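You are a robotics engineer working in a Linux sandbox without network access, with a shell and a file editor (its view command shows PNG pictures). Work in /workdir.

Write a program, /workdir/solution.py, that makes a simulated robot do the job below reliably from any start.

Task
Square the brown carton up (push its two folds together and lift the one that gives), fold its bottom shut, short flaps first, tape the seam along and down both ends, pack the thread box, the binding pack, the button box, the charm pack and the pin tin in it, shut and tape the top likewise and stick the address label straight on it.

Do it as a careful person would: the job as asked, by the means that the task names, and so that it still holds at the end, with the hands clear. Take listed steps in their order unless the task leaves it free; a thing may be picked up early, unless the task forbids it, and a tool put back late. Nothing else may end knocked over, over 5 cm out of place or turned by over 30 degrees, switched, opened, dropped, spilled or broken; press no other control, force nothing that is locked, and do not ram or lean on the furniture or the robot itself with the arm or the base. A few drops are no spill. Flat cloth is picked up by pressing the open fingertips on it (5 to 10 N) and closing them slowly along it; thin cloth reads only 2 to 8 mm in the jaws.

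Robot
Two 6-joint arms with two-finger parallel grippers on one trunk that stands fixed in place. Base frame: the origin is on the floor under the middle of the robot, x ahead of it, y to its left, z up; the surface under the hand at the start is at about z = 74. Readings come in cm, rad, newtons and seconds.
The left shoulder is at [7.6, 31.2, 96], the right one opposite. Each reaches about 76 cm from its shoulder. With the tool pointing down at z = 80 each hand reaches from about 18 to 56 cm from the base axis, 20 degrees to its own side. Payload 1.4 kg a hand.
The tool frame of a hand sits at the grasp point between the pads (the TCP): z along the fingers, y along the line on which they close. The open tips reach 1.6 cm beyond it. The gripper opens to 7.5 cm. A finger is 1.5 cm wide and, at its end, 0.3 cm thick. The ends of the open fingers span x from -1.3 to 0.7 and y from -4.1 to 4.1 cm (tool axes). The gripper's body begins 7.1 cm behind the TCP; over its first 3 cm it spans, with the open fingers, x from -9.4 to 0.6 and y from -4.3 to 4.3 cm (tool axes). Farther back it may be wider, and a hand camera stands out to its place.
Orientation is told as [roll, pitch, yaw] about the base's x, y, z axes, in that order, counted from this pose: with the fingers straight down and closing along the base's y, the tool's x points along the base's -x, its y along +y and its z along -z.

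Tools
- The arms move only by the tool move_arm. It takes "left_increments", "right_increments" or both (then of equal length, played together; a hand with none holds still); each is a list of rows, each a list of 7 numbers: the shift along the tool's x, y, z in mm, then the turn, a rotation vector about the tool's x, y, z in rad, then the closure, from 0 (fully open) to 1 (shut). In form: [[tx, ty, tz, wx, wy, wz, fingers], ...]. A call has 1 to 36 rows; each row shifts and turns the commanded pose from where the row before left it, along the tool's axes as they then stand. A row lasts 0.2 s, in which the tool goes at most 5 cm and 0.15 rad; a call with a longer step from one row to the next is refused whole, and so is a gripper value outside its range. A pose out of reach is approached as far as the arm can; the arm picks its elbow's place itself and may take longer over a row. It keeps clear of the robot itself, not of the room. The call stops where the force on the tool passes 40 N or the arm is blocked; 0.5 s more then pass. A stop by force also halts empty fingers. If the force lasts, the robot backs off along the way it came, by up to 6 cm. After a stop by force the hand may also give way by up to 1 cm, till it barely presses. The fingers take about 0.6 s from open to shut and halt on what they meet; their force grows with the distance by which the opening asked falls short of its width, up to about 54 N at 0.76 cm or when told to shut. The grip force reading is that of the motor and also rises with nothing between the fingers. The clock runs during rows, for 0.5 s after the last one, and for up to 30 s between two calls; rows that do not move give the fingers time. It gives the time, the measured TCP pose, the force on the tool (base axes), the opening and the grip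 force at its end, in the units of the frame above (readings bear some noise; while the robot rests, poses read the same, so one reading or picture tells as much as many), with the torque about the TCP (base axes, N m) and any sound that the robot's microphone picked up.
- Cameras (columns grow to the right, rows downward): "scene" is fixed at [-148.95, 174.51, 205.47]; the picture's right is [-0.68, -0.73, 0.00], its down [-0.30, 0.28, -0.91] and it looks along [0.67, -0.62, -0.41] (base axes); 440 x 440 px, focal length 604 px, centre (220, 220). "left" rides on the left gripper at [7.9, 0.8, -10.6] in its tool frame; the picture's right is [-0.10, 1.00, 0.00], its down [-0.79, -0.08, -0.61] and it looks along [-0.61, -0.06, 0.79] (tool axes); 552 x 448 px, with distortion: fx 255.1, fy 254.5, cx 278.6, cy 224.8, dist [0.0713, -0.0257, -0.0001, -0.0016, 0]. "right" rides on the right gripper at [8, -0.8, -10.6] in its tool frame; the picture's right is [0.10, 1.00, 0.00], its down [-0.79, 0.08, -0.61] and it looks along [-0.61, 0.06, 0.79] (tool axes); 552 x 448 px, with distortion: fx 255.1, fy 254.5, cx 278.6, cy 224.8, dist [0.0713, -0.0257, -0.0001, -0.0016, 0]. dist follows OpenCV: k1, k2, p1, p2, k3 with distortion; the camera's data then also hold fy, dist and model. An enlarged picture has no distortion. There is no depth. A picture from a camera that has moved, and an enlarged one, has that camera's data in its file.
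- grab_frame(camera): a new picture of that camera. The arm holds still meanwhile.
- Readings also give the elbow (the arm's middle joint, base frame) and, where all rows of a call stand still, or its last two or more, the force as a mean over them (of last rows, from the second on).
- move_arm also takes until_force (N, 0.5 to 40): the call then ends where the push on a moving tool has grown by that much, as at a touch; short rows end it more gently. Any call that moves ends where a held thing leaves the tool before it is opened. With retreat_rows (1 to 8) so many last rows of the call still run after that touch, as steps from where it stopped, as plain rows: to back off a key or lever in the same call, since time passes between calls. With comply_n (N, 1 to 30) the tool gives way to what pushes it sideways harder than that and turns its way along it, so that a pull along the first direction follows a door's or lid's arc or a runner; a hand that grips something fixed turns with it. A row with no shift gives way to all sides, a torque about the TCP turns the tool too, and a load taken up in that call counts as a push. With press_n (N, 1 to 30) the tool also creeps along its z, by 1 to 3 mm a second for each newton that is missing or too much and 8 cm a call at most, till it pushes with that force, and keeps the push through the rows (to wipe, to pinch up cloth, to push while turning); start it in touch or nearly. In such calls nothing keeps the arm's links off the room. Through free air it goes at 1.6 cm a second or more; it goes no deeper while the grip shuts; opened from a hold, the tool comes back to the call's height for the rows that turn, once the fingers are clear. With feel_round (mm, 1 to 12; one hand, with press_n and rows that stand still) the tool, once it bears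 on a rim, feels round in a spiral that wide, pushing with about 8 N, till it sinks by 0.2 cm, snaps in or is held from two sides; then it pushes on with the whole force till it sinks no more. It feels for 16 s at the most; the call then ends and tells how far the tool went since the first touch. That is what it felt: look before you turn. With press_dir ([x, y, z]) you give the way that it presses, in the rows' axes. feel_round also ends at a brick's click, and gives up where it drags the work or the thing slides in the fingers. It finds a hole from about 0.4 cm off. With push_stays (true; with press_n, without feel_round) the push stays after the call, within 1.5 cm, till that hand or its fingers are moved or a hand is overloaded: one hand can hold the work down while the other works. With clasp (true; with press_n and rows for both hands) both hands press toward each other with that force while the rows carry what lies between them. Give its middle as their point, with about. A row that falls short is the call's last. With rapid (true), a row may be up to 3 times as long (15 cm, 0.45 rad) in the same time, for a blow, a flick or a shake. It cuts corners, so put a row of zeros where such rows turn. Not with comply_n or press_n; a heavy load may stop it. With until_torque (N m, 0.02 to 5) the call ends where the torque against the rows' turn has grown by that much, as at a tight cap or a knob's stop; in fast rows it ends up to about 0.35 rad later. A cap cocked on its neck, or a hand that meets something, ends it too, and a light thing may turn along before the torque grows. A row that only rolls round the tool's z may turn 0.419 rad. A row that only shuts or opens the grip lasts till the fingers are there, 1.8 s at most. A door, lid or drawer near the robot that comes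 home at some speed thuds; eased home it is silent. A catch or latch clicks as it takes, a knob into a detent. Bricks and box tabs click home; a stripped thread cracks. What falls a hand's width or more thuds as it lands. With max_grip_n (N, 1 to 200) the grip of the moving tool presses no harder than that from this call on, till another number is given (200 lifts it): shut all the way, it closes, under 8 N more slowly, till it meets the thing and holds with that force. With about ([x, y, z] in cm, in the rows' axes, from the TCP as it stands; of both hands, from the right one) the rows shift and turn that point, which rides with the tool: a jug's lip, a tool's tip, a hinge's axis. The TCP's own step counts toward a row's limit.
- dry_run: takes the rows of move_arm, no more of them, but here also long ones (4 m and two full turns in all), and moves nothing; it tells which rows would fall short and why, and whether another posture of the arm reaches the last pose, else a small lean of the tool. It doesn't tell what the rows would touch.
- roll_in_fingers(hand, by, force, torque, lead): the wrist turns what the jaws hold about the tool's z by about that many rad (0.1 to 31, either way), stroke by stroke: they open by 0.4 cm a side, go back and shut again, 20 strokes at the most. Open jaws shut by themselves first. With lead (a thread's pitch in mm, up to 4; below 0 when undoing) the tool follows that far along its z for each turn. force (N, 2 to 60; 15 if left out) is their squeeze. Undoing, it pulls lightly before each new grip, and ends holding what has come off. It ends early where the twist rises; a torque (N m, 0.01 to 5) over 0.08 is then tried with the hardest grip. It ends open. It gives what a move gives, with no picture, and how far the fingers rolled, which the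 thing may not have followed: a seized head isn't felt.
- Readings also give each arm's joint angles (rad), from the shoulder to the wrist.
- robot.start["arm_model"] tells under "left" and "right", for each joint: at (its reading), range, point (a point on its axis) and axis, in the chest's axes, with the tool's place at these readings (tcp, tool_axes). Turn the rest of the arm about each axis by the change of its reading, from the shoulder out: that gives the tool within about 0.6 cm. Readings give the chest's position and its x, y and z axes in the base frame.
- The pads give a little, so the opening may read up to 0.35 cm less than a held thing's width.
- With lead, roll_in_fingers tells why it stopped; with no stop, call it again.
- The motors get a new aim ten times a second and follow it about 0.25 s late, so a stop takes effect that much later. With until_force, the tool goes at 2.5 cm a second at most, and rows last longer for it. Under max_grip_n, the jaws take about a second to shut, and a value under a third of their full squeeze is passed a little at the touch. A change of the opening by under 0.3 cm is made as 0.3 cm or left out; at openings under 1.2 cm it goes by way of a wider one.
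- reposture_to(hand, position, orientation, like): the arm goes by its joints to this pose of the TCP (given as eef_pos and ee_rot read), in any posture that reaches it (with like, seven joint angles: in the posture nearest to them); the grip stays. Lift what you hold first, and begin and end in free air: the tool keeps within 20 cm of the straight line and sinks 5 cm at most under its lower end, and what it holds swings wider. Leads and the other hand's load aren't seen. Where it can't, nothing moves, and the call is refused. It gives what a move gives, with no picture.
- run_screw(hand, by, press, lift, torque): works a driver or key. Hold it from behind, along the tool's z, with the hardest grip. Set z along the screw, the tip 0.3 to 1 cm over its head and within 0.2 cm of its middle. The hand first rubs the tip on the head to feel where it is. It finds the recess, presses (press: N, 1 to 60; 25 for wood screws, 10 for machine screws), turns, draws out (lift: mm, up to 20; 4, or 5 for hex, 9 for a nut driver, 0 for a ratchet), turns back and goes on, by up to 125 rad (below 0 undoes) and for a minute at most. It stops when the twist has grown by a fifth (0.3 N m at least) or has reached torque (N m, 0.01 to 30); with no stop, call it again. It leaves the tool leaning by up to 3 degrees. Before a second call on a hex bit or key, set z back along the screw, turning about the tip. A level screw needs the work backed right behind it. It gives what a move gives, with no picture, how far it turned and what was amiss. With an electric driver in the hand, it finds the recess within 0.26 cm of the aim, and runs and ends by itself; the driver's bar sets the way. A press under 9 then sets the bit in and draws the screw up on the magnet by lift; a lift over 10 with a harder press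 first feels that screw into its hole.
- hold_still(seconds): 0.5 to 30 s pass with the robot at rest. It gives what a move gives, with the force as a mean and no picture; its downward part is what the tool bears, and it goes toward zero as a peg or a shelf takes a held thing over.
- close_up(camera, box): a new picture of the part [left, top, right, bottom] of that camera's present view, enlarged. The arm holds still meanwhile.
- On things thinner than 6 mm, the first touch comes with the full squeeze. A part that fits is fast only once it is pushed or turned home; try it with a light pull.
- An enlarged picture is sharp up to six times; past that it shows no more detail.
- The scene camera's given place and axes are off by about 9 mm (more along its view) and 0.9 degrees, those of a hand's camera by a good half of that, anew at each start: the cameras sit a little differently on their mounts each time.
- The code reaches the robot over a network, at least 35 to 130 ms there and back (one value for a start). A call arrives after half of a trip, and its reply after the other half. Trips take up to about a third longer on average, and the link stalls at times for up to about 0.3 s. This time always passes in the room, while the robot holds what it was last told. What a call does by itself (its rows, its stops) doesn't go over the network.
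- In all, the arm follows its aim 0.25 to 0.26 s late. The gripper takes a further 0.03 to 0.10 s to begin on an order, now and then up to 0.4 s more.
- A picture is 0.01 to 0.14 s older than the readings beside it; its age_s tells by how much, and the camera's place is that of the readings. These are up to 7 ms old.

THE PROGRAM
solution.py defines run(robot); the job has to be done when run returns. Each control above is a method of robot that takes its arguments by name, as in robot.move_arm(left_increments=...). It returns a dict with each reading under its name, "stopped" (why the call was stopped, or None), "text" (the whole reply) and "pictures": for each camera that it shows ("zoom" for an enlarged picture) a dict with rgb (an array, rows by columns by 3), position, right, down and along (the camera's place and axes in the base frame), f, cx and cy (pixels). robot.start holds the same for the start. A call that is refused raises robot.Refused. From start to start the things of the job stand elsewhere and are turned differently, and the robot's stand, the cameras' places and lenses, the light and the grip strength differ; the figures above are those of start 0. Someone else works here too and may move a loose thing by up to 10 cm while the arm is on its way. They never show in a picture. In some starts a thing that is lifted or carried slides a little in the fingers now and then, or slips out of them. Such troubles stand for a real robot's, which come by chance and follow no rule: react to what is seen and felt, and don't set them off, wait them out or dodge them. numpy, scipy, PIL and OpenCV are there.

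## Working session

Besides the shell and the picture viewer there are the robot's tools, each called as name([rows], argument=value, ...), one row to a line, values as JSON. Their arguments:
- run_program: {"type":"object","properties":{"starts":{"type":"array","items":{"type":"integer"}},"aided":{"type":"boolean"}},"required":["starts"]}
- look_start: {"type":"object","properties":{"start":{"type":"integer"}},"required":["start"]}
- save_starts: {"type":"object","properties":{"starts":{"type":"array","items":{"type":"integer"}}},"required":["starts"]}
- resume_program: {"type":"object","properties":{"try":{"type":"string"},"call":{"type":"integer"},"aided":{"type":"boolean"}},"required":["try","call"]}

Start 0 reads:
time_s: 0.0
left_eef_pos: [32.45, 52.69, 95.65]
left_ee_rot: [0.014, 0.0, 0.002]
left_wrist_force: [-0.1, 0.4, 0.0]
left_torque: [0.02, 0.0, -0.02]
left_opening: 7.52
left_grasp_force: 0.0
left_joint angles: [-0.63, 0.426, 0.0, 1.4, 1.309, 1.581, -0.628]
left_elbow: [16.39, 37.6, 120.01]
right_eef_pos: [32.91, -52.17, 95.58]
right_ee_rot: [-0.012, 0.0, -0.002]
right_wrist_force: [0.1, 0.3, 0.4]
right_torque: [-0.03, -0.02, -0.02]
right_opening: 7.52
right_grasp_force: 0.0
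right_joint angles: [-0.613, 0.429, 0.0, 1.398, 1.309, 1.58, -0.609]
right_elbow: [16.59, -37.48, 120.01]
chest position: [0.0, -0.0, 96.01]
chest axes: [[1.0, -0.0002, 0.0], [0.0002, 1.0, 0.0], [0.0, 0.0, 1.0]]
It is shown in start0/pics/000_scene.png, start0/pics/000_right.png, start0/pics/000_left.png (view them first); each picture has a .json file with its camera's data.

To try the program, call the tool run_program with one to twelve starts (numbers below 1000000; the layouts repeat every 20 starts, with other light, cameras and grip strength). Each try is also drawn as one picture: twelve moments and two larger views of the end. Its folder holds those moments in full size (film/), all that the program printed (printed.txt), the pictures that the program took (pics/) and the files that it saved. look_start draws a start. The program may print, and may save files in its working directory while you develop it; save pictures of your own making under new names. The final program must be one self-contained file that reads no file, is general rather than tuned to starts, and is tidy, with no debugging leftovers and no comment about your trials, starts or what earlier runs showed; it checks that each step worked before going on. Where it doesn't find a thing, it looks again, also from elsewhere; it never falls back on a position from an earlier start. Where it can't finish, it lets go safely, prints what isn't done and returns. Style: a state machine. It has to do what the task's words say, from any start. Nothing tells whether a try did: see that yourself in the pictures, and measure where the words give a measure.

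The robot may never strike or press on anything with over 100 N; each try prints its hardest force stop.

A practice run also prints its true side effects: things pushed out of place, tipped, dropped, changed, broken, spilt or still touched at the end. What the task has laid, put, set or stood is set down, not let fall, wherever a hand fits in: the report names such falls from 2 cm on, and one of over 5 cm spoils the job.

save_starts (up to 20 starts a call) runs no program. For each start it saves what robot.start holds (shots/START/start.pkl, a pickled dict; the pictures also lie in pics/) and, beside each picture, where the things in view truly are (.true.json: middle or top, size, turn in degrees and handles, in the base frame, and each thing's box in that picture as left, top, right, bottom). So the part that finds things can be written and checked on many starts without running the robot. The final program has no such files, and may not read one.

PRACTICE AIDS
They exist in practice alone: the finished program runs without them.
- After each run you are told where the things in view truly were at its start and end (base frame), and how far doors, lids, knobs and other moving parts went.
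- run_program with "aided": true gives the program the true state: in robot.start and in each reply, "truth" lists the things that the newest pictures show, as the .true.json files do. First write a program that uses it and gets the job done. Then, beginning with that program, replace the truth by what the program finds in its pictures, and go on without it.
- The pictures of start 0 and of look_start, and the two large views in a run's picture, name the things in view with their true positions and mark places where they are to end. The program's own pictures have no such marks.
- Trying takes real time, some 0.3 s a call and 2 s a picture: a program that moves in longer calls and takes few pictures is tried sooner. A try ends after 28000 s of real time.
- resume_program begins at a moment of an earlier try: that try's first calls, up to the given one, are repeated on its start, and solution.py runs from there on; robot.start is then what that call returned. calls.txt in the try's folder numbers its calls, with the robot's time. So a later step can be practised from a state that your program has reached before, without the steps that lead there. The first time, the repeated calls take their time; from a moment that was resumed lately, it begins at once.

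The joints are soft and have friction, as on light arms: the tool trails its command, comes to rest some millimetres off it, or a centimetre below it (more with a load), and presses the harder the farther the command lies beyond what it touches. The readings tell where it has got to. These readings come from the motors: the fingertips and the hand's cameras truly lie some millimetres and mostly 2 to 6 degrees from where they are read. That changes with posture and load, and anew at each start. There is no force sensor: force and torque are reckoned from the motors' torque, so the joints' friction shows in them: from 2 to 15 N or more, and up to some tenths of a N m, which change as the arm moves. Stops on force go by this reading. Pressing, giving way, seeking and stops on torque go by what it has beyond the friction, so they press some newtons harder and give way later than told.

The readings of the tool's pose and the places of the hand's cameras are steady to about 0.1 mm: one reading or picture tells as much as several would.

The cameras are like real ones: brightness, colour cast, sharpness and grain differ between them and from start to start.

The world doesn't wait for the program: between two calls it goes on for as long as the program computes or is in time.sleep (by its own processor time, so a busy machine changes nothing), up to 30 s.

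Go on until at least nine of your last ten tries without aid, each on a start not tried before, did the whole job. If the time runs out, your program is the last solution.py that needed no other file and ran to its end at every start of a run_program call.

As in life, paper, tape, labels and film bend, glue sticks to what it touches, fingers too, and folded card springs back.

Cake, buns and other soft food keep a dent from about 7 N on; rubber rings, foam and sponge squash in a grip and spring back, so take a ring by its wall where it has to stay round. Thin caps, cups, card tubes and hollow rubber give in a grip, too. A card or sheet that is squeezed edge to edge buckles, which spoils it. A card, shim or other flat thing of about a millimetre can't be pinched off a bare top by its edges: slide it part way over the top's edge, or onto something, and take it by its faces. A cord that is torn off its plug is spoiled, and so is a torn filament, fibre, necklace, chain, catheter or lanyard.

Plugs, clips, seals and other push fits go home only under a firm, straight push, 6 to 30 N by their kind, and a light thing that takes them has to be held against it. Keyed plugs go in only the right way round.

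```bash
cd /workdir; ls -laR . | head -50; nproc; free -g; python3 -c "import sys; print(sys.version)"; pip list 2>/dev/null
```

```text
.:
total 16
drwxr-xr-x  4 agent agent 4096 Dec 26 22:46 .
drwxr-xr-x 22 root  root  4096 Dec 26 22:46 ..
drwxr-xr-x  2 agent agent 4096 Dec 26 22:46 pics
drwxr-xr-x  3 agent agent 4096 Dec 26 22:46 start0

./pics:
total 8
drwxr-xr-x 2 agent agent 4096 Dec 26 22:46 .
drwxr-xr-x 4 agent agent 4096 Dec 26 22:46 ..

./start0:
total 12
drwxr-xr-x 3 agent agent 4096 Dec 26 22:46 .
drwxr-xr-x 4 agent agent 4096 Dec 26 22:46 ..
drwxr-xr-x 2 agent agent 4096 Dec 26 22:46 pics

./start0/pics:
total 1108
drwxr-xr-x 2 agent agent   4096 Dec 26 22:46 .
drwxr-xr-x 3 agent agent   4096 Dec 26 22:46 ..
-rw-r--r-- 1 agent agent    275 Jan  1  1970 000_left.json
-rw-r--r-- 1 agent agent 334973 Jan  1  1970 000_left.png
-rw-r--r-- 1 agent agent    276 Jan  1  1970 000_right.json
-rw-r--r-- 1 agent agent 400744 Jan  1  1970 000_right.png
-rw-r--r-- 1 agent agent    197 Jan  1  1970 000_scene.json
-rw-r--r-- 1 agent agent 373812 Jan  1  1970 000_scene.png
2
               total        used        free      shared  buff/cache   available
Mem:               3           0           3           0           0           3
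Swap:              0           0           0
3.13.15 (main, Aug  5 2026, 12:25:43) [GCC 15.3.0]
```

View /workdir/start0/pics/000_scene.png

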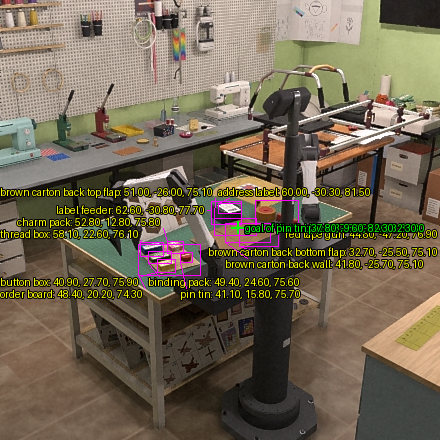

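View /workdir/start0/pics/000_right.png

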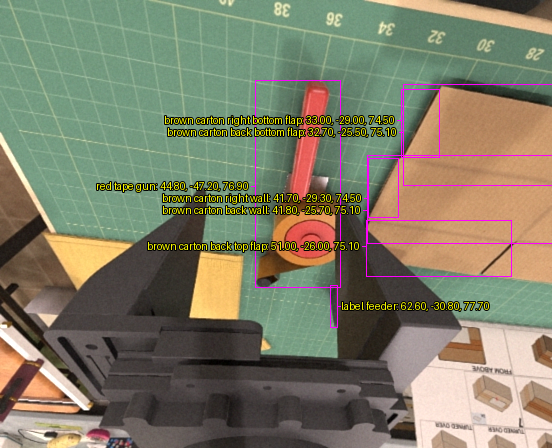

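View /workdir/start0/pics/000_left.png

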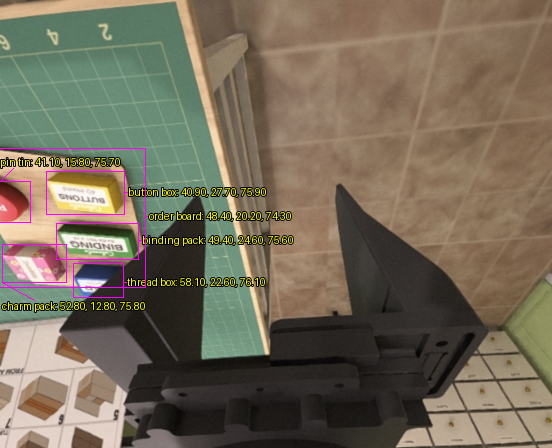

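save_starts(starts=[0,1,2,3,4,5,6,7,8,9,10,11,12,13,14,15,16,17,18,19])

```text
shots/0: start.pkl, pics/000_scene.true.json, pics/000_right.true.json, pics/000_left.true.json
shots/1: start.pkl, pics/000_scene.true.json, pics/000_right.true.json, pics/000_left.true.json
shots/2: start.pkl, pics/000_scene.true.json, pics/000_right.true.json, pics/000_left.true.json
shots/3: start.pkl, pics/000_scene.true.json, pics/000_right.true.json, pics/000_left.true.json
shots/4: start.pkl, pics/000_scene.true.json, pics/000_right.true.json, pics/000_left.true.json
shots/5: start.pkl, pics/000_scene.true.json, pics/000_right.true.json, pics/000_left.true.json
shots/6: start.pkl, pics/000_scene.true.json, pics/000_right.true.json, pics/000_left.true.json
shots/7: start.pkl, pics/000_scene.true.json, pics/000_right.true.json, pics/000_left.true.json
shots/8: start.pkl, pics/000_scene.true.json, pics/000_right.true.json, pics/000_left.true.json
shots/9: start.pkl, pics/000_scene.true.json, pics/000_right.true.json, pics/000_left.true.json
shots/10: start.pkl, pics/000_scene.true.json, pics/000_right.true.json, pics/000_left.true.json
shots/11: start.pkl, pics/000_scene.true.json, pics/000_right.true.json, pics/000_left.true.json
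shots/12: start.pkl, pics/000_scene.true.json, pics/000_right.true.json, pics/000_left.true.json
shots/13: start.pkl, pics/000_scene.true.json, pics/000_right.true.json, pics/000_left.true.json
shots/14: start.pkl, pics/000_scene.true.json, pics/000_right.true.json, pics/000_left.true.json
shots/15: start.pkl, pics/000_scene.true.json, pics/000_right.true.json, pics/000_left.true.json
shots/16: start.pkl, pics/000_scene.true.json, pics/000_right.true.json, pics/000_left.true.json
shots/17: start.pkl, pics/000_scene.true.json, pics/000_right.true.json, pics/000_left.true.json
shots/18: start.pkl, pics/000_scene.true.json, pics/000_right.true.json, pics/000_left.true.json
shots/19: start.pkl, pics/000_scene.true.json, pics/000_right.true.json, pics/000_left.true.json
```

```bash
cd /workdir; cat start0/pics/*.json; python3 -c "
import numpy, scipy, cv2, PIL; print(numpy.__version__, scipy.__version__, cv2.__version__, PIL.__version__)"; python3 -c "import matplotlib" ; python3 -c "import mujoco"; python3 -c "import sklearn"; python3 -c "import numba"; which gcc g++; df -h /workdir
```

```text
{"position": [24.56, 53.33, 106.28], "right": [0.0951, 0.9954, 0.0125], "down": [0.7866, -0.0828, 0.6119], "along": [0.61, -0.0484, -0.7908], "f": 255.1, "cx": 278.6, "cy": 224.8, "fy": 254.5, "dist": [0.0713, -0.0257, -0.0001, -0.0016, 0], "model": "radial", "age_s": 0.029}{"position": [24.94, -52.74, 106.25], "right": [-0.0967, 0.9953, -0.0117], "down": [0.7862, 0.0836, 0.6123], "along": [0.6103, 0.05, -0.7905], "f": 255.1, "cx": 278.6, "cy": 224.8, "fy": 254.5, "dist": [0.0713, -0.0257, -0.0001, -0.0016, 0], "model": "radial", "age_s": 0.026}{"position": [-148.95, 174.51, 205.47], "right": [-0.6799, -0.7333, 0.0], "down": [-0.304, 0.2819, -0.91], "along": [0.6673, -0.6188, -0.4146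], "f": 604.4, "cx": 220.0, "cy": 220.0, "age_s": 0.035}2.3.5 1.16.1 4.12.0 12.3.0
Filesystem      Size  Used Avail Use% Mounted on
/dev/vda        252G  1.4G   80G   2% /Traceback (most recent call last):
  File "<string>", line 1, in <module>
    import matplotlib
ModuleNotFoundError: No module named 'matplotlib'
Traceback (most recent call last):
  File "<string>", line 1, in <module>
    import sklearn
ModuleNotFoundError: No module named 'sklearn'
Traceback (most recent call last):
  File "<string>", line 1, in <module>
    import numba
ModuleNotFoundError: No module named 'numba'
which: no gcc in (/usr/local/sbin:/usr/local/bin:/usr/sbin:/usr/bin:/sbin:/bin)
which: no g++ in (/usr/local/sbin:/usr/local/bin:/usr/sbin:/usr/bin:/sbin:/bin)
```

```bash
cd /workdir; ls -R shots/0; cat shots/0/pics/000_scene.true.json; echo; cat shots/0/pics/000_right.true.json; echo; cat shots/0/pics/000_left.true.json; echo; python3 -c "
import pickle
d=pickle.load(open('shots/0/start.pkl','rb'))
for k,v in d.items():
    if k=='pictures':
        for c,p in v.items(): print(c,{a:(b if a!='rgb' else b.shape) for a,b in p.items()})
    else: print(k,':',v)
"
```

```text
shots/0:
pics
start.pkl

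shots/0/pics:
000_left.json
000_left.png
000_left.true.json
000_right.json
000_right.png
000_right.true.json
000_scene.json
000_scene.png
000_scene.true.json
{"time_s": 0.0, "things": [{"name": "thread box", "centre": [58.1, 22.6, 76.1], "size": [9.2, 5.0, 3.1], "yaw": -103.0, "tilt": 0, "foot_top_z": [74.6, 77.7], "box": [140, 242, 163, 256]}, {"name": "brown carton inside", "top": [37.8, -9.6, 82.3], "size": [21.8, 14.8], "yaw": -92.0}, {"name": "binding pack", "centre": [49.4, 24.6, 75.6], "size": [9.5, 4.5, 2.0], "yaw": -103.0, "tilt": 0, "foot_top_z": [74.6, 76.6], "box": [148, 251, 171, 263]}, {"name": "button box", "centre": [40.9, 27.7, 75.9], "size": [6.8, 4.2, 2.6], "yaw": -103.0, "tilt": 0, "foot_top_z": [74.6, 77.2], "box": [157, 259, 175, 272]}, {"name": "charm pack", "centre": [52.8, 12.8, 75.8], "size": [5.6, 5.6, 2.4], "yaw": -103.0, "tilt": 0, "foot_top_z": [74.6, 77.0], "box": [167, 241, 183, 253]}, {"name": "pin tin", "centre": [41.1, 15.8, 75.7], "size": [5.4, 5.4, 2.3], "yaw": -103.0, "tilt": 0, "foot_top_z": [74.6, 76.9], "box": [180, 252, 192, 262]}, {"name": "address label", "centre": [60.0, -30.3, 81.5], "size": [7.6, 11.4, 0.0], "yaw": -102.0, "tilt": 0, "foot_top_z": [81.4, 81.6], "box": [218, 203, 241, 213]}, {"name": "red tape gun", "centre": [44.8, -47.2, 76.9], "size": [30.7, 12.5, 5.8], "yaw": 2.0, "tilt": 0, "foot_top_z": [74.0, 79.8], "handles": [[35.6, -49.3, 76.9]], "box": [255, 200, 298, 226]}, {"name": "brown carton right bottom flap", "centre": [33.0, -29.0, 74.5], "handles": [[29.8, -26.4, 74.4]], "moves": "turns", "axis": [0.03, 1.0, -0.03], "pivot": [37.1, -29.1, 74.5], "now": -0.0, "shut_open": [90.0, 0.0]}, {"name": "brown carton right wall", "centre": [41.7, -29.3, 74.5], "moves": "turns", "axis": [-1.0, 0.03, 0.0], "pivot": [41.9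, -21.2, 74.3], "now": 2.0, "shut_open": [90.0, 0.0]}, {"name": "brown carton back bottom flap", "centre": [32.7, -25.5, 75.1], "handles": [[29.4, -29.1, 75.1]], "moves": "turns", "axis": [-0.03, -1.0, 0.0], "pivot": [36.8, -25.6, 75.1], "now": 0.0, "shut_open": [90.0, 0.0], "box": [239, 229, 278, 246]}, {"name": "brown carton back wall", "centre": [41.8, -25.7, 75.1], "moves": "turns", "axis": [-1.0, 0.03, 0.0], "pivot": [41.5, -37.2, 74.9], "now": 178.0, "shut_open": [90.0, 0.0], "box": [225, 223, 270, 242]}, {"name": "brown carton back top flap", "centre": [51.0, -26.0, 75.1], "handles": [[54.2, -26.1, 75.1]], "moves": "turns", "axis": [0.03, 1.0, 0.0], "pivot": [46.9, -25.9, 75.1], "now": 0.0, "shut_open": [90.0, 0.0], "box": [214, 218, 256, 235]}, {"name": "label feeder", "centre": [62.6, -30.8, 77.7], "size": [12.0, 11.8, 7.5], "yaw": -102.0, "tilt": 0, "foot_top_z": [74.0, 81.5], "box": [211, 201, 241, 224]}, {"name": "order board", "centre": [48.4, 20.2, 74.3], "size": [20.0, 26.0, 0.6], "yaw": -103.0, "tilt": 0, "foot_top_z": [74.0, 74.6], "box": [138, 244, 200, 275]}]}
{"time_s": 0.0, "things": [{"name": "thread box", "centre": [58.1, 22.6, 76.1], "size": [9.2, 5.0, 3.1], "yaw": -103.0, "tilt": 0, "foot_top_z": [74.6, 77.7]}, {"name": "brown carton inside", "top": [37.8, -9.6, 82.3], "size": [21.8, 14.8], "yaw": -92.0}, {"name": "binding pack", "centre": [49.4, 24.6, 75.6], "size": [9.5, 4.5, 2.0], "yaw": -103.0, "tilt": 0, "foot_top_z": [74.6, 76.6]}, {"name": "button box", "centre": [40.9, 27.7, 75.9], "size": [6.8, 4.2, 2.6], "yaw": -103.0, "tilt": 0, "foot_top_z": [74.6, 77.2]}, {"name": "charm pack", "centre": [52.8, 12.8, 75.8], "size": [5.6, 5.6, 2.4], "yaw": -103.0, "tilt": 0, "foot_top_z": [74.6, 77.0]}, {"name": "pin tin", "centre": [41.1, 15.8, 75.7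], "size": [5.4, 5.4, 2.3], "yaw": -103.0, "tilt": 0, "foot_top_z": [74.6, 76.9]}, {"name": "address label", "centre": [60.0, -30.3, 81.5], "size": [7.6, 11.4, 0.0], "yaw": -102.0, "tilt": 0, "foot_top_z": [81.4, 81.6]}, {"name": "red tape gun", "centre": [44.8, -47.2, 76.9], "size": [30.7, 12.5, 5.8], "yaw": 2.0, "tilt": 0, "foot_top_z": [74.0, 79.8], "handles": [[35.6, -49.3, 76.9]], "box": [255, 80, 340, 287]}, {"name": "brown carton right bottom flap", "centre": [33.0, -29.0, 74.5], "handles": [[29.8, -26.4, 74.4]], "moves": "turns", "axis": [0.03, 1.0, -0.03], "pivot": [37.1, -29.1, 74.5], "now": -0.0, "shut_open": [90.0, 0.0], "box": [401, 89, 439, 157]}, {"name": "brown carton right wall", "centre": [41.7, -29.3, 74.5], "moves": "turns", "axis": [-1.0, 0.03, 0.0], "pivot": [41.9, -21.2, 74.3], "now": 2.0, "shut_open": [90.0, 0.0], "box": [368, 158, 398, 217]}, {"name": "brown carton back bottom flap", "centre": [32.7, -25.5, 75.1], "handles": [[29.4, -29.1, 75.1]], "moves": "turns", "axis": [-0.03, -1.0, 0.0], "pivot": [36.8, -25.6, 75.1], "now": 0.0, "shut_open": [90.0, 0.0], "box": [403, 84, 559, 185]}, {"name": "brown carton back wall", "centre": [41.8, -25.7, 75.1], "moves": "turns", "axis": [-1.0, 0.03, 0.0], "pivot": [41.5, -37.2, 74.9], "now": 178.0, "shut_open": [90.0, 0.0], "box": [367, 155, 558, 243]}, {"name": "brown carton back top flap", "centre": [51.0, -26.0, 75.1], "handles": [[54.2, -26.1, 75.1]], "moves": "turns", "axis": [0.03, 1.0, 0.0], "pivot": [46.9, -25.9, 75.1], "now": 0.0, "shut_open": [90.0, 0.0], "box": [366, 220, 511, 276]}, {"name": "label feeder", "centre": [62.6, -30.8, 77.7], "size": [12.0, 11.8, 7.5], "yaw": -102.0, "tilt": 0, "foot_top_z": [74.0, 81.5], "box": [330, 285, 337, 327]}, {"name": "order board", "centre": [48.4, 20.2,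 74.3], "size": [20.0, 26.0, 0.6], "yaw": -103.0, "tilt": 0, "foot_top_z": [74.0, 74.6]}]}
{"time_s": 0.0, "things": [{"name": "thread box", "centre": [58.1, 22.6, 76.1], "size": [9.2, 5.0, 3.1], "yaw": -103.0, "tilt": 0, "foot_top_z": [74.6, 77.7], "box": [73, 263, 123, 297]}, {"name": "brown carton inside", "top": [37.8, -9.6, 82.3], "size": [21.8, 14.8], "yaw": -92.0}, {"name": "binding pack", "centre": [49.4, 24.6, 75.6], "size": [9.5, 4.5, 2.0], "yaw": -103.0, "tilt": 0, "foot_top_z": [74.6, 76.6], "box": [56, 223, 138, 259]}, {"name": "button box", "centre": [40.9, 27.7, 75.9], "size": [6.8, 4.2, 2.6], "yaw": -103.0, "tilt": 0, "foot_top_z": [74.6, 77.2], "box": [46, 171, 124, 214]}, {"name": "charm pack", "centre": [52.8, 12.8, 75.8], "size": [5.6, 5.6, 2.4], "yaw": -103.0, "tilt": 0, "foot_top_z": [74.6, 77.0], "box": [2, 244, 66, 282]}, {"name": "pin tin", "centre": [41.1, 15.8, 75.7], "size": [5.4, 5.4, 2.3], "yaw": -103.0, "tilt": 0, "foot_top_z": [74.6, 76.9], "box": [-4, 181, 30, 222]}, {"name": "address label", "centre": [60.0, -30.3, 81.5], "size": [7.6, 11.4, 0.0], "yaw": -102.0, "tilt": 0, "foot_top_z": [81.4, 81.6]}, {"name": "red tape gun", "centre": [44.8, -47.2, 76.9], "size": [30.7, 12.5, 5.8], "yaw": 2.0, "tilt": 0, "foot_top_z": [74.0, 79.8], "handles": [[35.6, -49.3, 76.9]]}, {"name": "brown carton right bottom flap", "centre": [33.0, -29.0, 74.5], "handles": [[29.8, -26.4, 74.4]], "moves": "turns", "axis": [0.03, 1.0, -0.03], "pivot": [37.1, -29.1, 74.5], "now": -0.0, "shut_open": [90.0, 0.0]}, {"name": "brown carton right wall", "centre": [41.7, -29.3, 74.5], "moves": "turns", "axis": [-1.0, 0.03, 0.0], "pivot": [41.9, -21.2, 74.3], "now": 2.0, "shut_open": [90.0, 0.0]}, {"name": "brown carton back bottom flap", "centre": [32.7, -25.5, 75.1], "handles":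 [[29.4, -29.1, 75.1]], "moves": "turns", "axis": [-0.03, -1.0, 0.0], "pivot": [36.8, -25.6, 75.1], "now": 0.0, "shut_open": [90.0, 0.0]}, {"name": "brown carton back wall", "centre": [41.8, -25.7, 75.1], "moves": "turns", "axis": [-1.0, 0.03, 0.0], "pivot": [41.5, -37.2, 74.9], "now": 178.0, "shut_open": [90.0, 0.0]}, {"name": "brown carton back top flap", "centre": [51.0, -26.0, 75.1], "handles": [[54.2, -26.1, 75.1]], "moves": "turns", "axis": [0.03, 1.0, 0.0], "pivot": [46.9, -25.9, 75.1], "now": 0.0, "shut_open": [90.0, 0.0]}, {"name": "label feeder", "centre": [62.6, -30.8, 77.7], "size": [12.0, 11.8, 7.5], "yaw": -102.0, "tilt": 0, "foot_top_z": [74.0, 81.5]}, {"name": "order board", "centre": [48.4, 20.2, 74.3], "size": [20.0, 26.0, 0.6], "yaw": -103.0, "tilt": 0, "foot_top_z": [74.0, 74.6], "box": [-4, 148, 145, 287]}]}
stopped : None
text : time_s: 0.0
left_eef_pos: [32.45, 52.69, 95.65]
left_ee_rot: [0.014, 0.0, 0.002]
left_wrist_force: [-0.1, 0.4, 0.0]
left_torque: [0.02, 0.0, -0.02]
left_opening: 7.52
left_grasp_force: 0.0
left_joint angles: [-0.63, 0.426, 0.0, 1.4, 1.309, 1.581, -0.628]
left_elbow: [16.39, 37.6, 120.01]
right_eef_pos: [32.91, -52.17, 95.58]
right_ee_rot: [-0.012, 0.0, -0.002]
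right_wrist_force: [0.1, 0.3, 0.4]
right_torque: [-0.03, -0.02, -0.02]
right_opening: 7.52
right_grasp_force: 0.0
right_joint angles: [-0.613, 0.429, 0.0, 1.398, 1.309, 1.58, -0.609]
right_elbow: [16.59, -37.48, 120.01]
chest position: [0.0, -0.0, 96.01]
chest axes: [[1.0, -0.0002, 0.0], [0.0002, 1.0, 0.0], [0.0, 0.0, 1.0]]
time_s : 0.0
left_eef_pos : [32.45, 52.69, 95.65]
left_ee_rot : [0.014, 0.0, 0.002]
left_wrist_force : [-0.1, 0.4, 0.0]
left_torque : [0.02, 0.0, -0.02]
left_opening : 7.52
left_grasp_force : 0.0
left_joint angles : [-0.63, 0.426, 0.0, 1.4, 1.309, 1.581, -0.628]
left_elbow : [16.39, 37.6, 120.01]
right_eef_pos : [32.91, -52.17, 95.58]
right_ee_rot : [-0.012, 0.0, -0.002]
right_wrist_force : [0.1, 0.3, 0.4]
right_torque : [-0.03, -0.02, -0.02]
right_opening : 7.52
right_grasp_force : 0.0
right_joint angles : [-0.613, 0.429, 0.0, 1.398, 1.309, 1.58, -0.609]
right_elbow : [16.59, -37.48, 120.01]
chest position : [0.0, -0.0, 96.01]
chest axes : [[1.0, -0.0002, 0.0], [0.0002, 1.0, 0.0], [0.0, 0.0, 1.0]]
scene {'position': array([-148.95,  174.51,  205.47]), 'right': array([-0.6799, -0.7333,  0.    ]), 'down': array([-0.304 ,  0.2819, -0.91  ]), 'along': array([ 0.6673, -0.6188, -0.4146]), 'f': 604.4, 'cx': 220.0, 'cy': 220.0, 'age_s': 0.035, 'rgb': (440, 440, 3)}
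right {'position': array([ 24.94, -52.74, 106.25]), 'right': array([-0.0967,  0.9953, -0.0117]), 'down': array([0.7862, 0.0836, 0.6123]), 'along': array([ 0.6103,  0.05  , -0.7905]), 'f': 255.1, 'cx': 278.6, 'cy': 224.8, 'fy': 254.5, 'dist': array([ 0.0713, -0.0257, -0.0001, -0.0016,  0.    ]), 'model': 'radial', 'age_s': 0.026, 'rgb': (448, 552, 3)}
left {'position': array([ 24.56,  53.33, 106.28]), 'right': array([0.0951, 0.9954, 0.0125]), 'down': array([ 0.7866, -0.0828,  0.6119]), 'along': array([ 0.61  , -0.0484, -0.7908]), 'f': 255.1, 'cx': 278.6, 'cy': 224.8, 'fy': 254.5, 'dist': array([ 0.0713, -0.0257, -0.0001, -0.0016,  0.    ]), 'model': 'radial', 'age_s': 0.029, 'rgb': (448, 552, 3)}
arm_model : {'left': {'at': [-0.62989, 0.42586, 0.0, 1.39906, 1.30935, 1.58179, -0.62832], 'range': [[-2.58309, 3.01942], [-1.53589, 2.05949], [0.0, 0.0], [0.03491, 3.05433], [-1.53589, 1.53589], [0.03491, 3.10669], [-2.05949, 2.05949]], 'point': [[6.0, 30.0, -4.09], [7.62, 31.18, 0.0], [7.62, 31.18, 0.0], [16.43, 37.6, 24.04], [36.81, 52.46, 23.69], [40.05, 54.82, 16.32], [36.85, 52.54, 12.76]], 'axis': [[0.0, 0.0, -1.0], [-0.5891, 0.8081, 0.0], [0.0, 0.0, 0.0], [-0.5891, 0.8081, 0.0], [-0.5891, 0.8081, 0.0], [0.8081, 0.5891, 0.0073], [0.0006, -0.0132, 0.9999]], 'slides': [False, False, False, False, False, False, False], 'tcp': [32.44, 52.7, -0.34], 'tool_axes': [[-1.0, -0.0017, 0.0006], [-0.0017, 0.9999, 0.0132], [-0.0006, 0.0132, -0.9999]]}, 'right': {'at': [-0.61191, 0.42865, 0.0, 1.39818, 1.30812, 1.58005, -0.60982], 'range': [[-2.58309, 3.01942], [-1.53589, 2.05949], [0.0, 0.0], [0.03491, 3.05433], [-1.53589, 1.53589], [0.03491, 3.10669], [-2.05949, 2.05949]], 'point': [[6.0, -30.0, -4.09], [7.64, -31.15, 0.0], [7.64, -31.15, 0.0], [16.62, -37.45, 24.01], [37.27, -51.94, 23.61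], [40.54, -54.24, 16.24], [37.31, -52.01, 12.68]], 'axis': [[0.0, 0.0, 1.0], [0.5744, 0.8186, 0.0], [0.0, 0.0, 0.0], [0.5744, 0.8186, 0.0], [0.5744, 0.8186, 0.0], [-0.8186, 0.5744, -0.0067], [0.0001, -0.0115, -0.9999]], 'slides': [False, False, False, False, False, False, False], 'tcp': [32.91, -52.15, -0.42], 'tool_axes': [[-1.0, 0.002, -0.0001], [0.002, 0.9999, -0.0115], [0.0001, -0.0115, -0.9999]]}}
```

```bash
cd /workdir; mkdir -p v tools; cat > tools/mont.py <<'E'
import sys
from PIL import Image
def mont(files,out,cols,scale=1.0,crop=None,label=True):
    from PIL import ImageDraw
    ims=[]
    for f in files:
        im=Image.open(f).convert('RGB') if isinstance(f,str) else f
        if crop: im=im.crop(crop)
        im=im.resize((int(im.width*scale),int(im.height*scale)),Image.LANCZOS)
        if label and isinstance(f,str):
            d=ImageDraw.Draw(im); t='/'.join(f.split('/')[-3:]); d.rectangle([0,0,6*len(t)+4,11],fill=(0,0,0)); d.text((2,0),t,fill=(255,255,0))
        ims.append(im)
    w=max(i.width for i in ims);h=max(i.height for i in ims)
    rows=(len(ims)+cols-1)//cols
    M=Image.new('RGB',(w*cols,h*rows))
    for k,i in enumerate(ims): M.paste(i,((k%cols)*w,(k//cols)*h))
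    M.save(out)
if __name__=='__main__':
    out=sys.argv[1];cols=int(sys.argv[2]);scale=float(sys.argv[3])
    fs=sys.argv[4:];crop=None
    if ',' in fs[0]: crop=tuple(int(x) for x in fs[0].split(','));fs=fs[1:]
    mont(fs,out,cols,scale,crop)
E
python3 tools/mont.py v/a.png 2 3.5 90,150,370,330 shots/{0,1,2,3}/pics/000_scene.png
python3 tools/mont.py v/b.png 4 0.8 shots/{0,1,2,3,4,5}/pics/000_{left,right}.png
python3 - <<'E'
import json
for s in range(20):
    t=json.load(open(f'/workdir/shots/{s}/pics/000_scene.true.json'))['things']
    print('---',s)
    for o in t:
        if 'flap' in o['name'] or 'wall' in o['name']:
            if o['name'].endswith('back wall'): print('  ',o['name'],o['centre'],o['pivot'],o['axis'],o['now'])
        else: print('  ',o['name'],o.get('centre',o.get('top')),o['size'],o['yaw'],o.get('handles',''))
    if s>3: break
E
```

```text
--- 0
   thread box [58.1, 22.6, 76.1] [9.2, 5.0, 3.1] -103.0 
   brown carton inside [37.8, -9.6, 82.3] [21.8, 14.8] -92.0 
   binding pack [49.4, 24.6, 75.6] [9.5, 4.5, 2.0] -103.0 
   button box [40.9, 27.7, 75.9] [6.8, 4.2, 2.6] -103.0 
   charm pack [52.8, 12.8, 75.8] [5.6, 5.6, 2.4] -103.0 
   pin tin [41.1, 15.8, 75.7] [5.4, 5.4, 2.3] -103.0 
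   address label [60.0, -30.3, 81.5] [7.6, 11.4, 0.0] -102.0 
   red tape gun [44.8, -47.2, 76.9] [30.7, 12.5, 5.8] 2.0 [[35.6, -49.3, 76.9]]
   brown carton back wall [41.8, -25.7, 75.1] [41.5, -37.2, 74.9] [-1.0, 0.03, 0.0] 178.0
   label feeder [62.6, -30.8, 77.7] [12.0, 11.8, 7.5] -102.0 
   order board [48.4, 20.2, 74.3] [20.0, 26.0, 0.6] -103.0 
--- 1
   brown carton [37.0, -10.2, 74.2] [23.0, 10.1, 0.4] -81.0 
   thread box [56.9, 26.5, 76.1] [9.2, 5.0, 3.1] -91.0 
   brown carton inside [32.6, -10.9, 82.3] [21.8, 14.8] -81.0 
   binding pack [47.9, 26.6, 75.6] [9.5, 4.5, 2.0] -91.0 
   button box [38.9, 27.8, 75.9] [6.8, 4.2, 2.6] -91.0 
   charm pack [53.7, 15.8, 75.8] [5.6, 5.6, 2.4] -91.0 
   pin tin [41.7, 16.2, 75.7] [5.4, 5.4, 2.3] -91.0 
   address label [62.3, -30.8, 81.5] [7.6, 11.4, 0.0] -81.0 
   brown carton back wall [39.4, -26.0, 75.1] [41.1, -37.4, 74.9] [-0.99, -0.15, 0.0] 178.0
--- 2
   brown carton [41.9, -9.5, 74.2] [23.0, 10.1, 0.4] -107.0 
   thread box [56.3, 24.6, 76.1] [9.2, 5.0, 3.1] -89.0 
   brown carton inside [37.6, -8.2, 82.3] [21.8, 14.8] -107.0 
   binding pack [47.3, 24.5, 75.6] [9.5, 4.5, 2.0] -89.0 
   button box [38.3, 25.4, 75.9] [6.8, 4.2, 2.6] -89.0 
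   charm pack [53.4, 13.9, 75.8] [5.6, 5.6, 2.4] -89.0 
   pin tin [41.4, 14.0, 75.7] [5.4, 5.4, 2.3] -89.0 
   address label [62.1, -31.2, 81.5] [7.6, 11.4, 0.0] -104.0 
   order board [47.4, 20.0, 74.3] [20.0, 26.0, 0.6] -89.0 
   brown carton back wall [37.2, -24.8, 75.1] [33.8, -35.8, 74.9] [-0.96, 0.29, 0.0] 178.0
--- 3
   brown carton [36.3, -10.1, 74.2] [23.0, 10.1, 0.4] -96.0 
   thread box [57.3, 25.7, 76.1] [9.2, 5.0, 3.1] -94.0 
   brown carton inside [31.9, -9.6, 82.3] [21.8, 14.8] -96.0 
   binding pack [48.3, 26.4, 75.6] [9.5, 4.5, 2.0] -94.0 
   button box [39.4, 28.1, 75.9] [6.8, 4.2, 2.6] -94.0 
   charm pack [53.5, 15.3, 75.8] [5.6, 5.6, 2.4] -94.0 
   pin tin [41.6, 16.4, 75.7] [5.4, 5.4, 2.3] -94.0 
   address label [59.4, -30.1, 81.5] [7.6, 11.4, 0.0] -114.0 
   brown carton back wall [34.5, -26.0, 75.1] [33.3, -37.5, 74.9] [-0.99, 0.11, 0.0] 178.0
--- 4
   brown carton [37.5, -6.2, 74.2] [23.0, 10.1, 0.4] -102.0 
   thread box [56.0, 25.0, 76.1] [9.2, 5.0, 3.1] -90.0 
   brown carton inside [33.2, -5.2, 82.3] [21.8, 14.8] -102.0 
   binding pack [47.0, 25.0, 75.6] [9.5, 4.5, 2.0] -90.0 
   button box [38.0, 26.0, 75.9] [6.8, 4.2, 2.6] -90.0 
   charm pack [53.0, 14.3, 75.8] [5.6, 5.6, 2.4] -90.0 
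   pin tin [41.0, 14.5, 75.7] [5.4, 5.4, 2.3] -90.0 
   address label [58.2, -29.9, 81.5] [7.6, 11.4, 0.0] -87.0 
   brown carton back wall [34.2, -21.8, 75.1] [31.9, -33.1, 74.9] [-0.98, 0.2, 0.0] 178.0
   order board [47.0, 20.5, 74.3] [20.0, 26.0, 0.6] -90.0 
```

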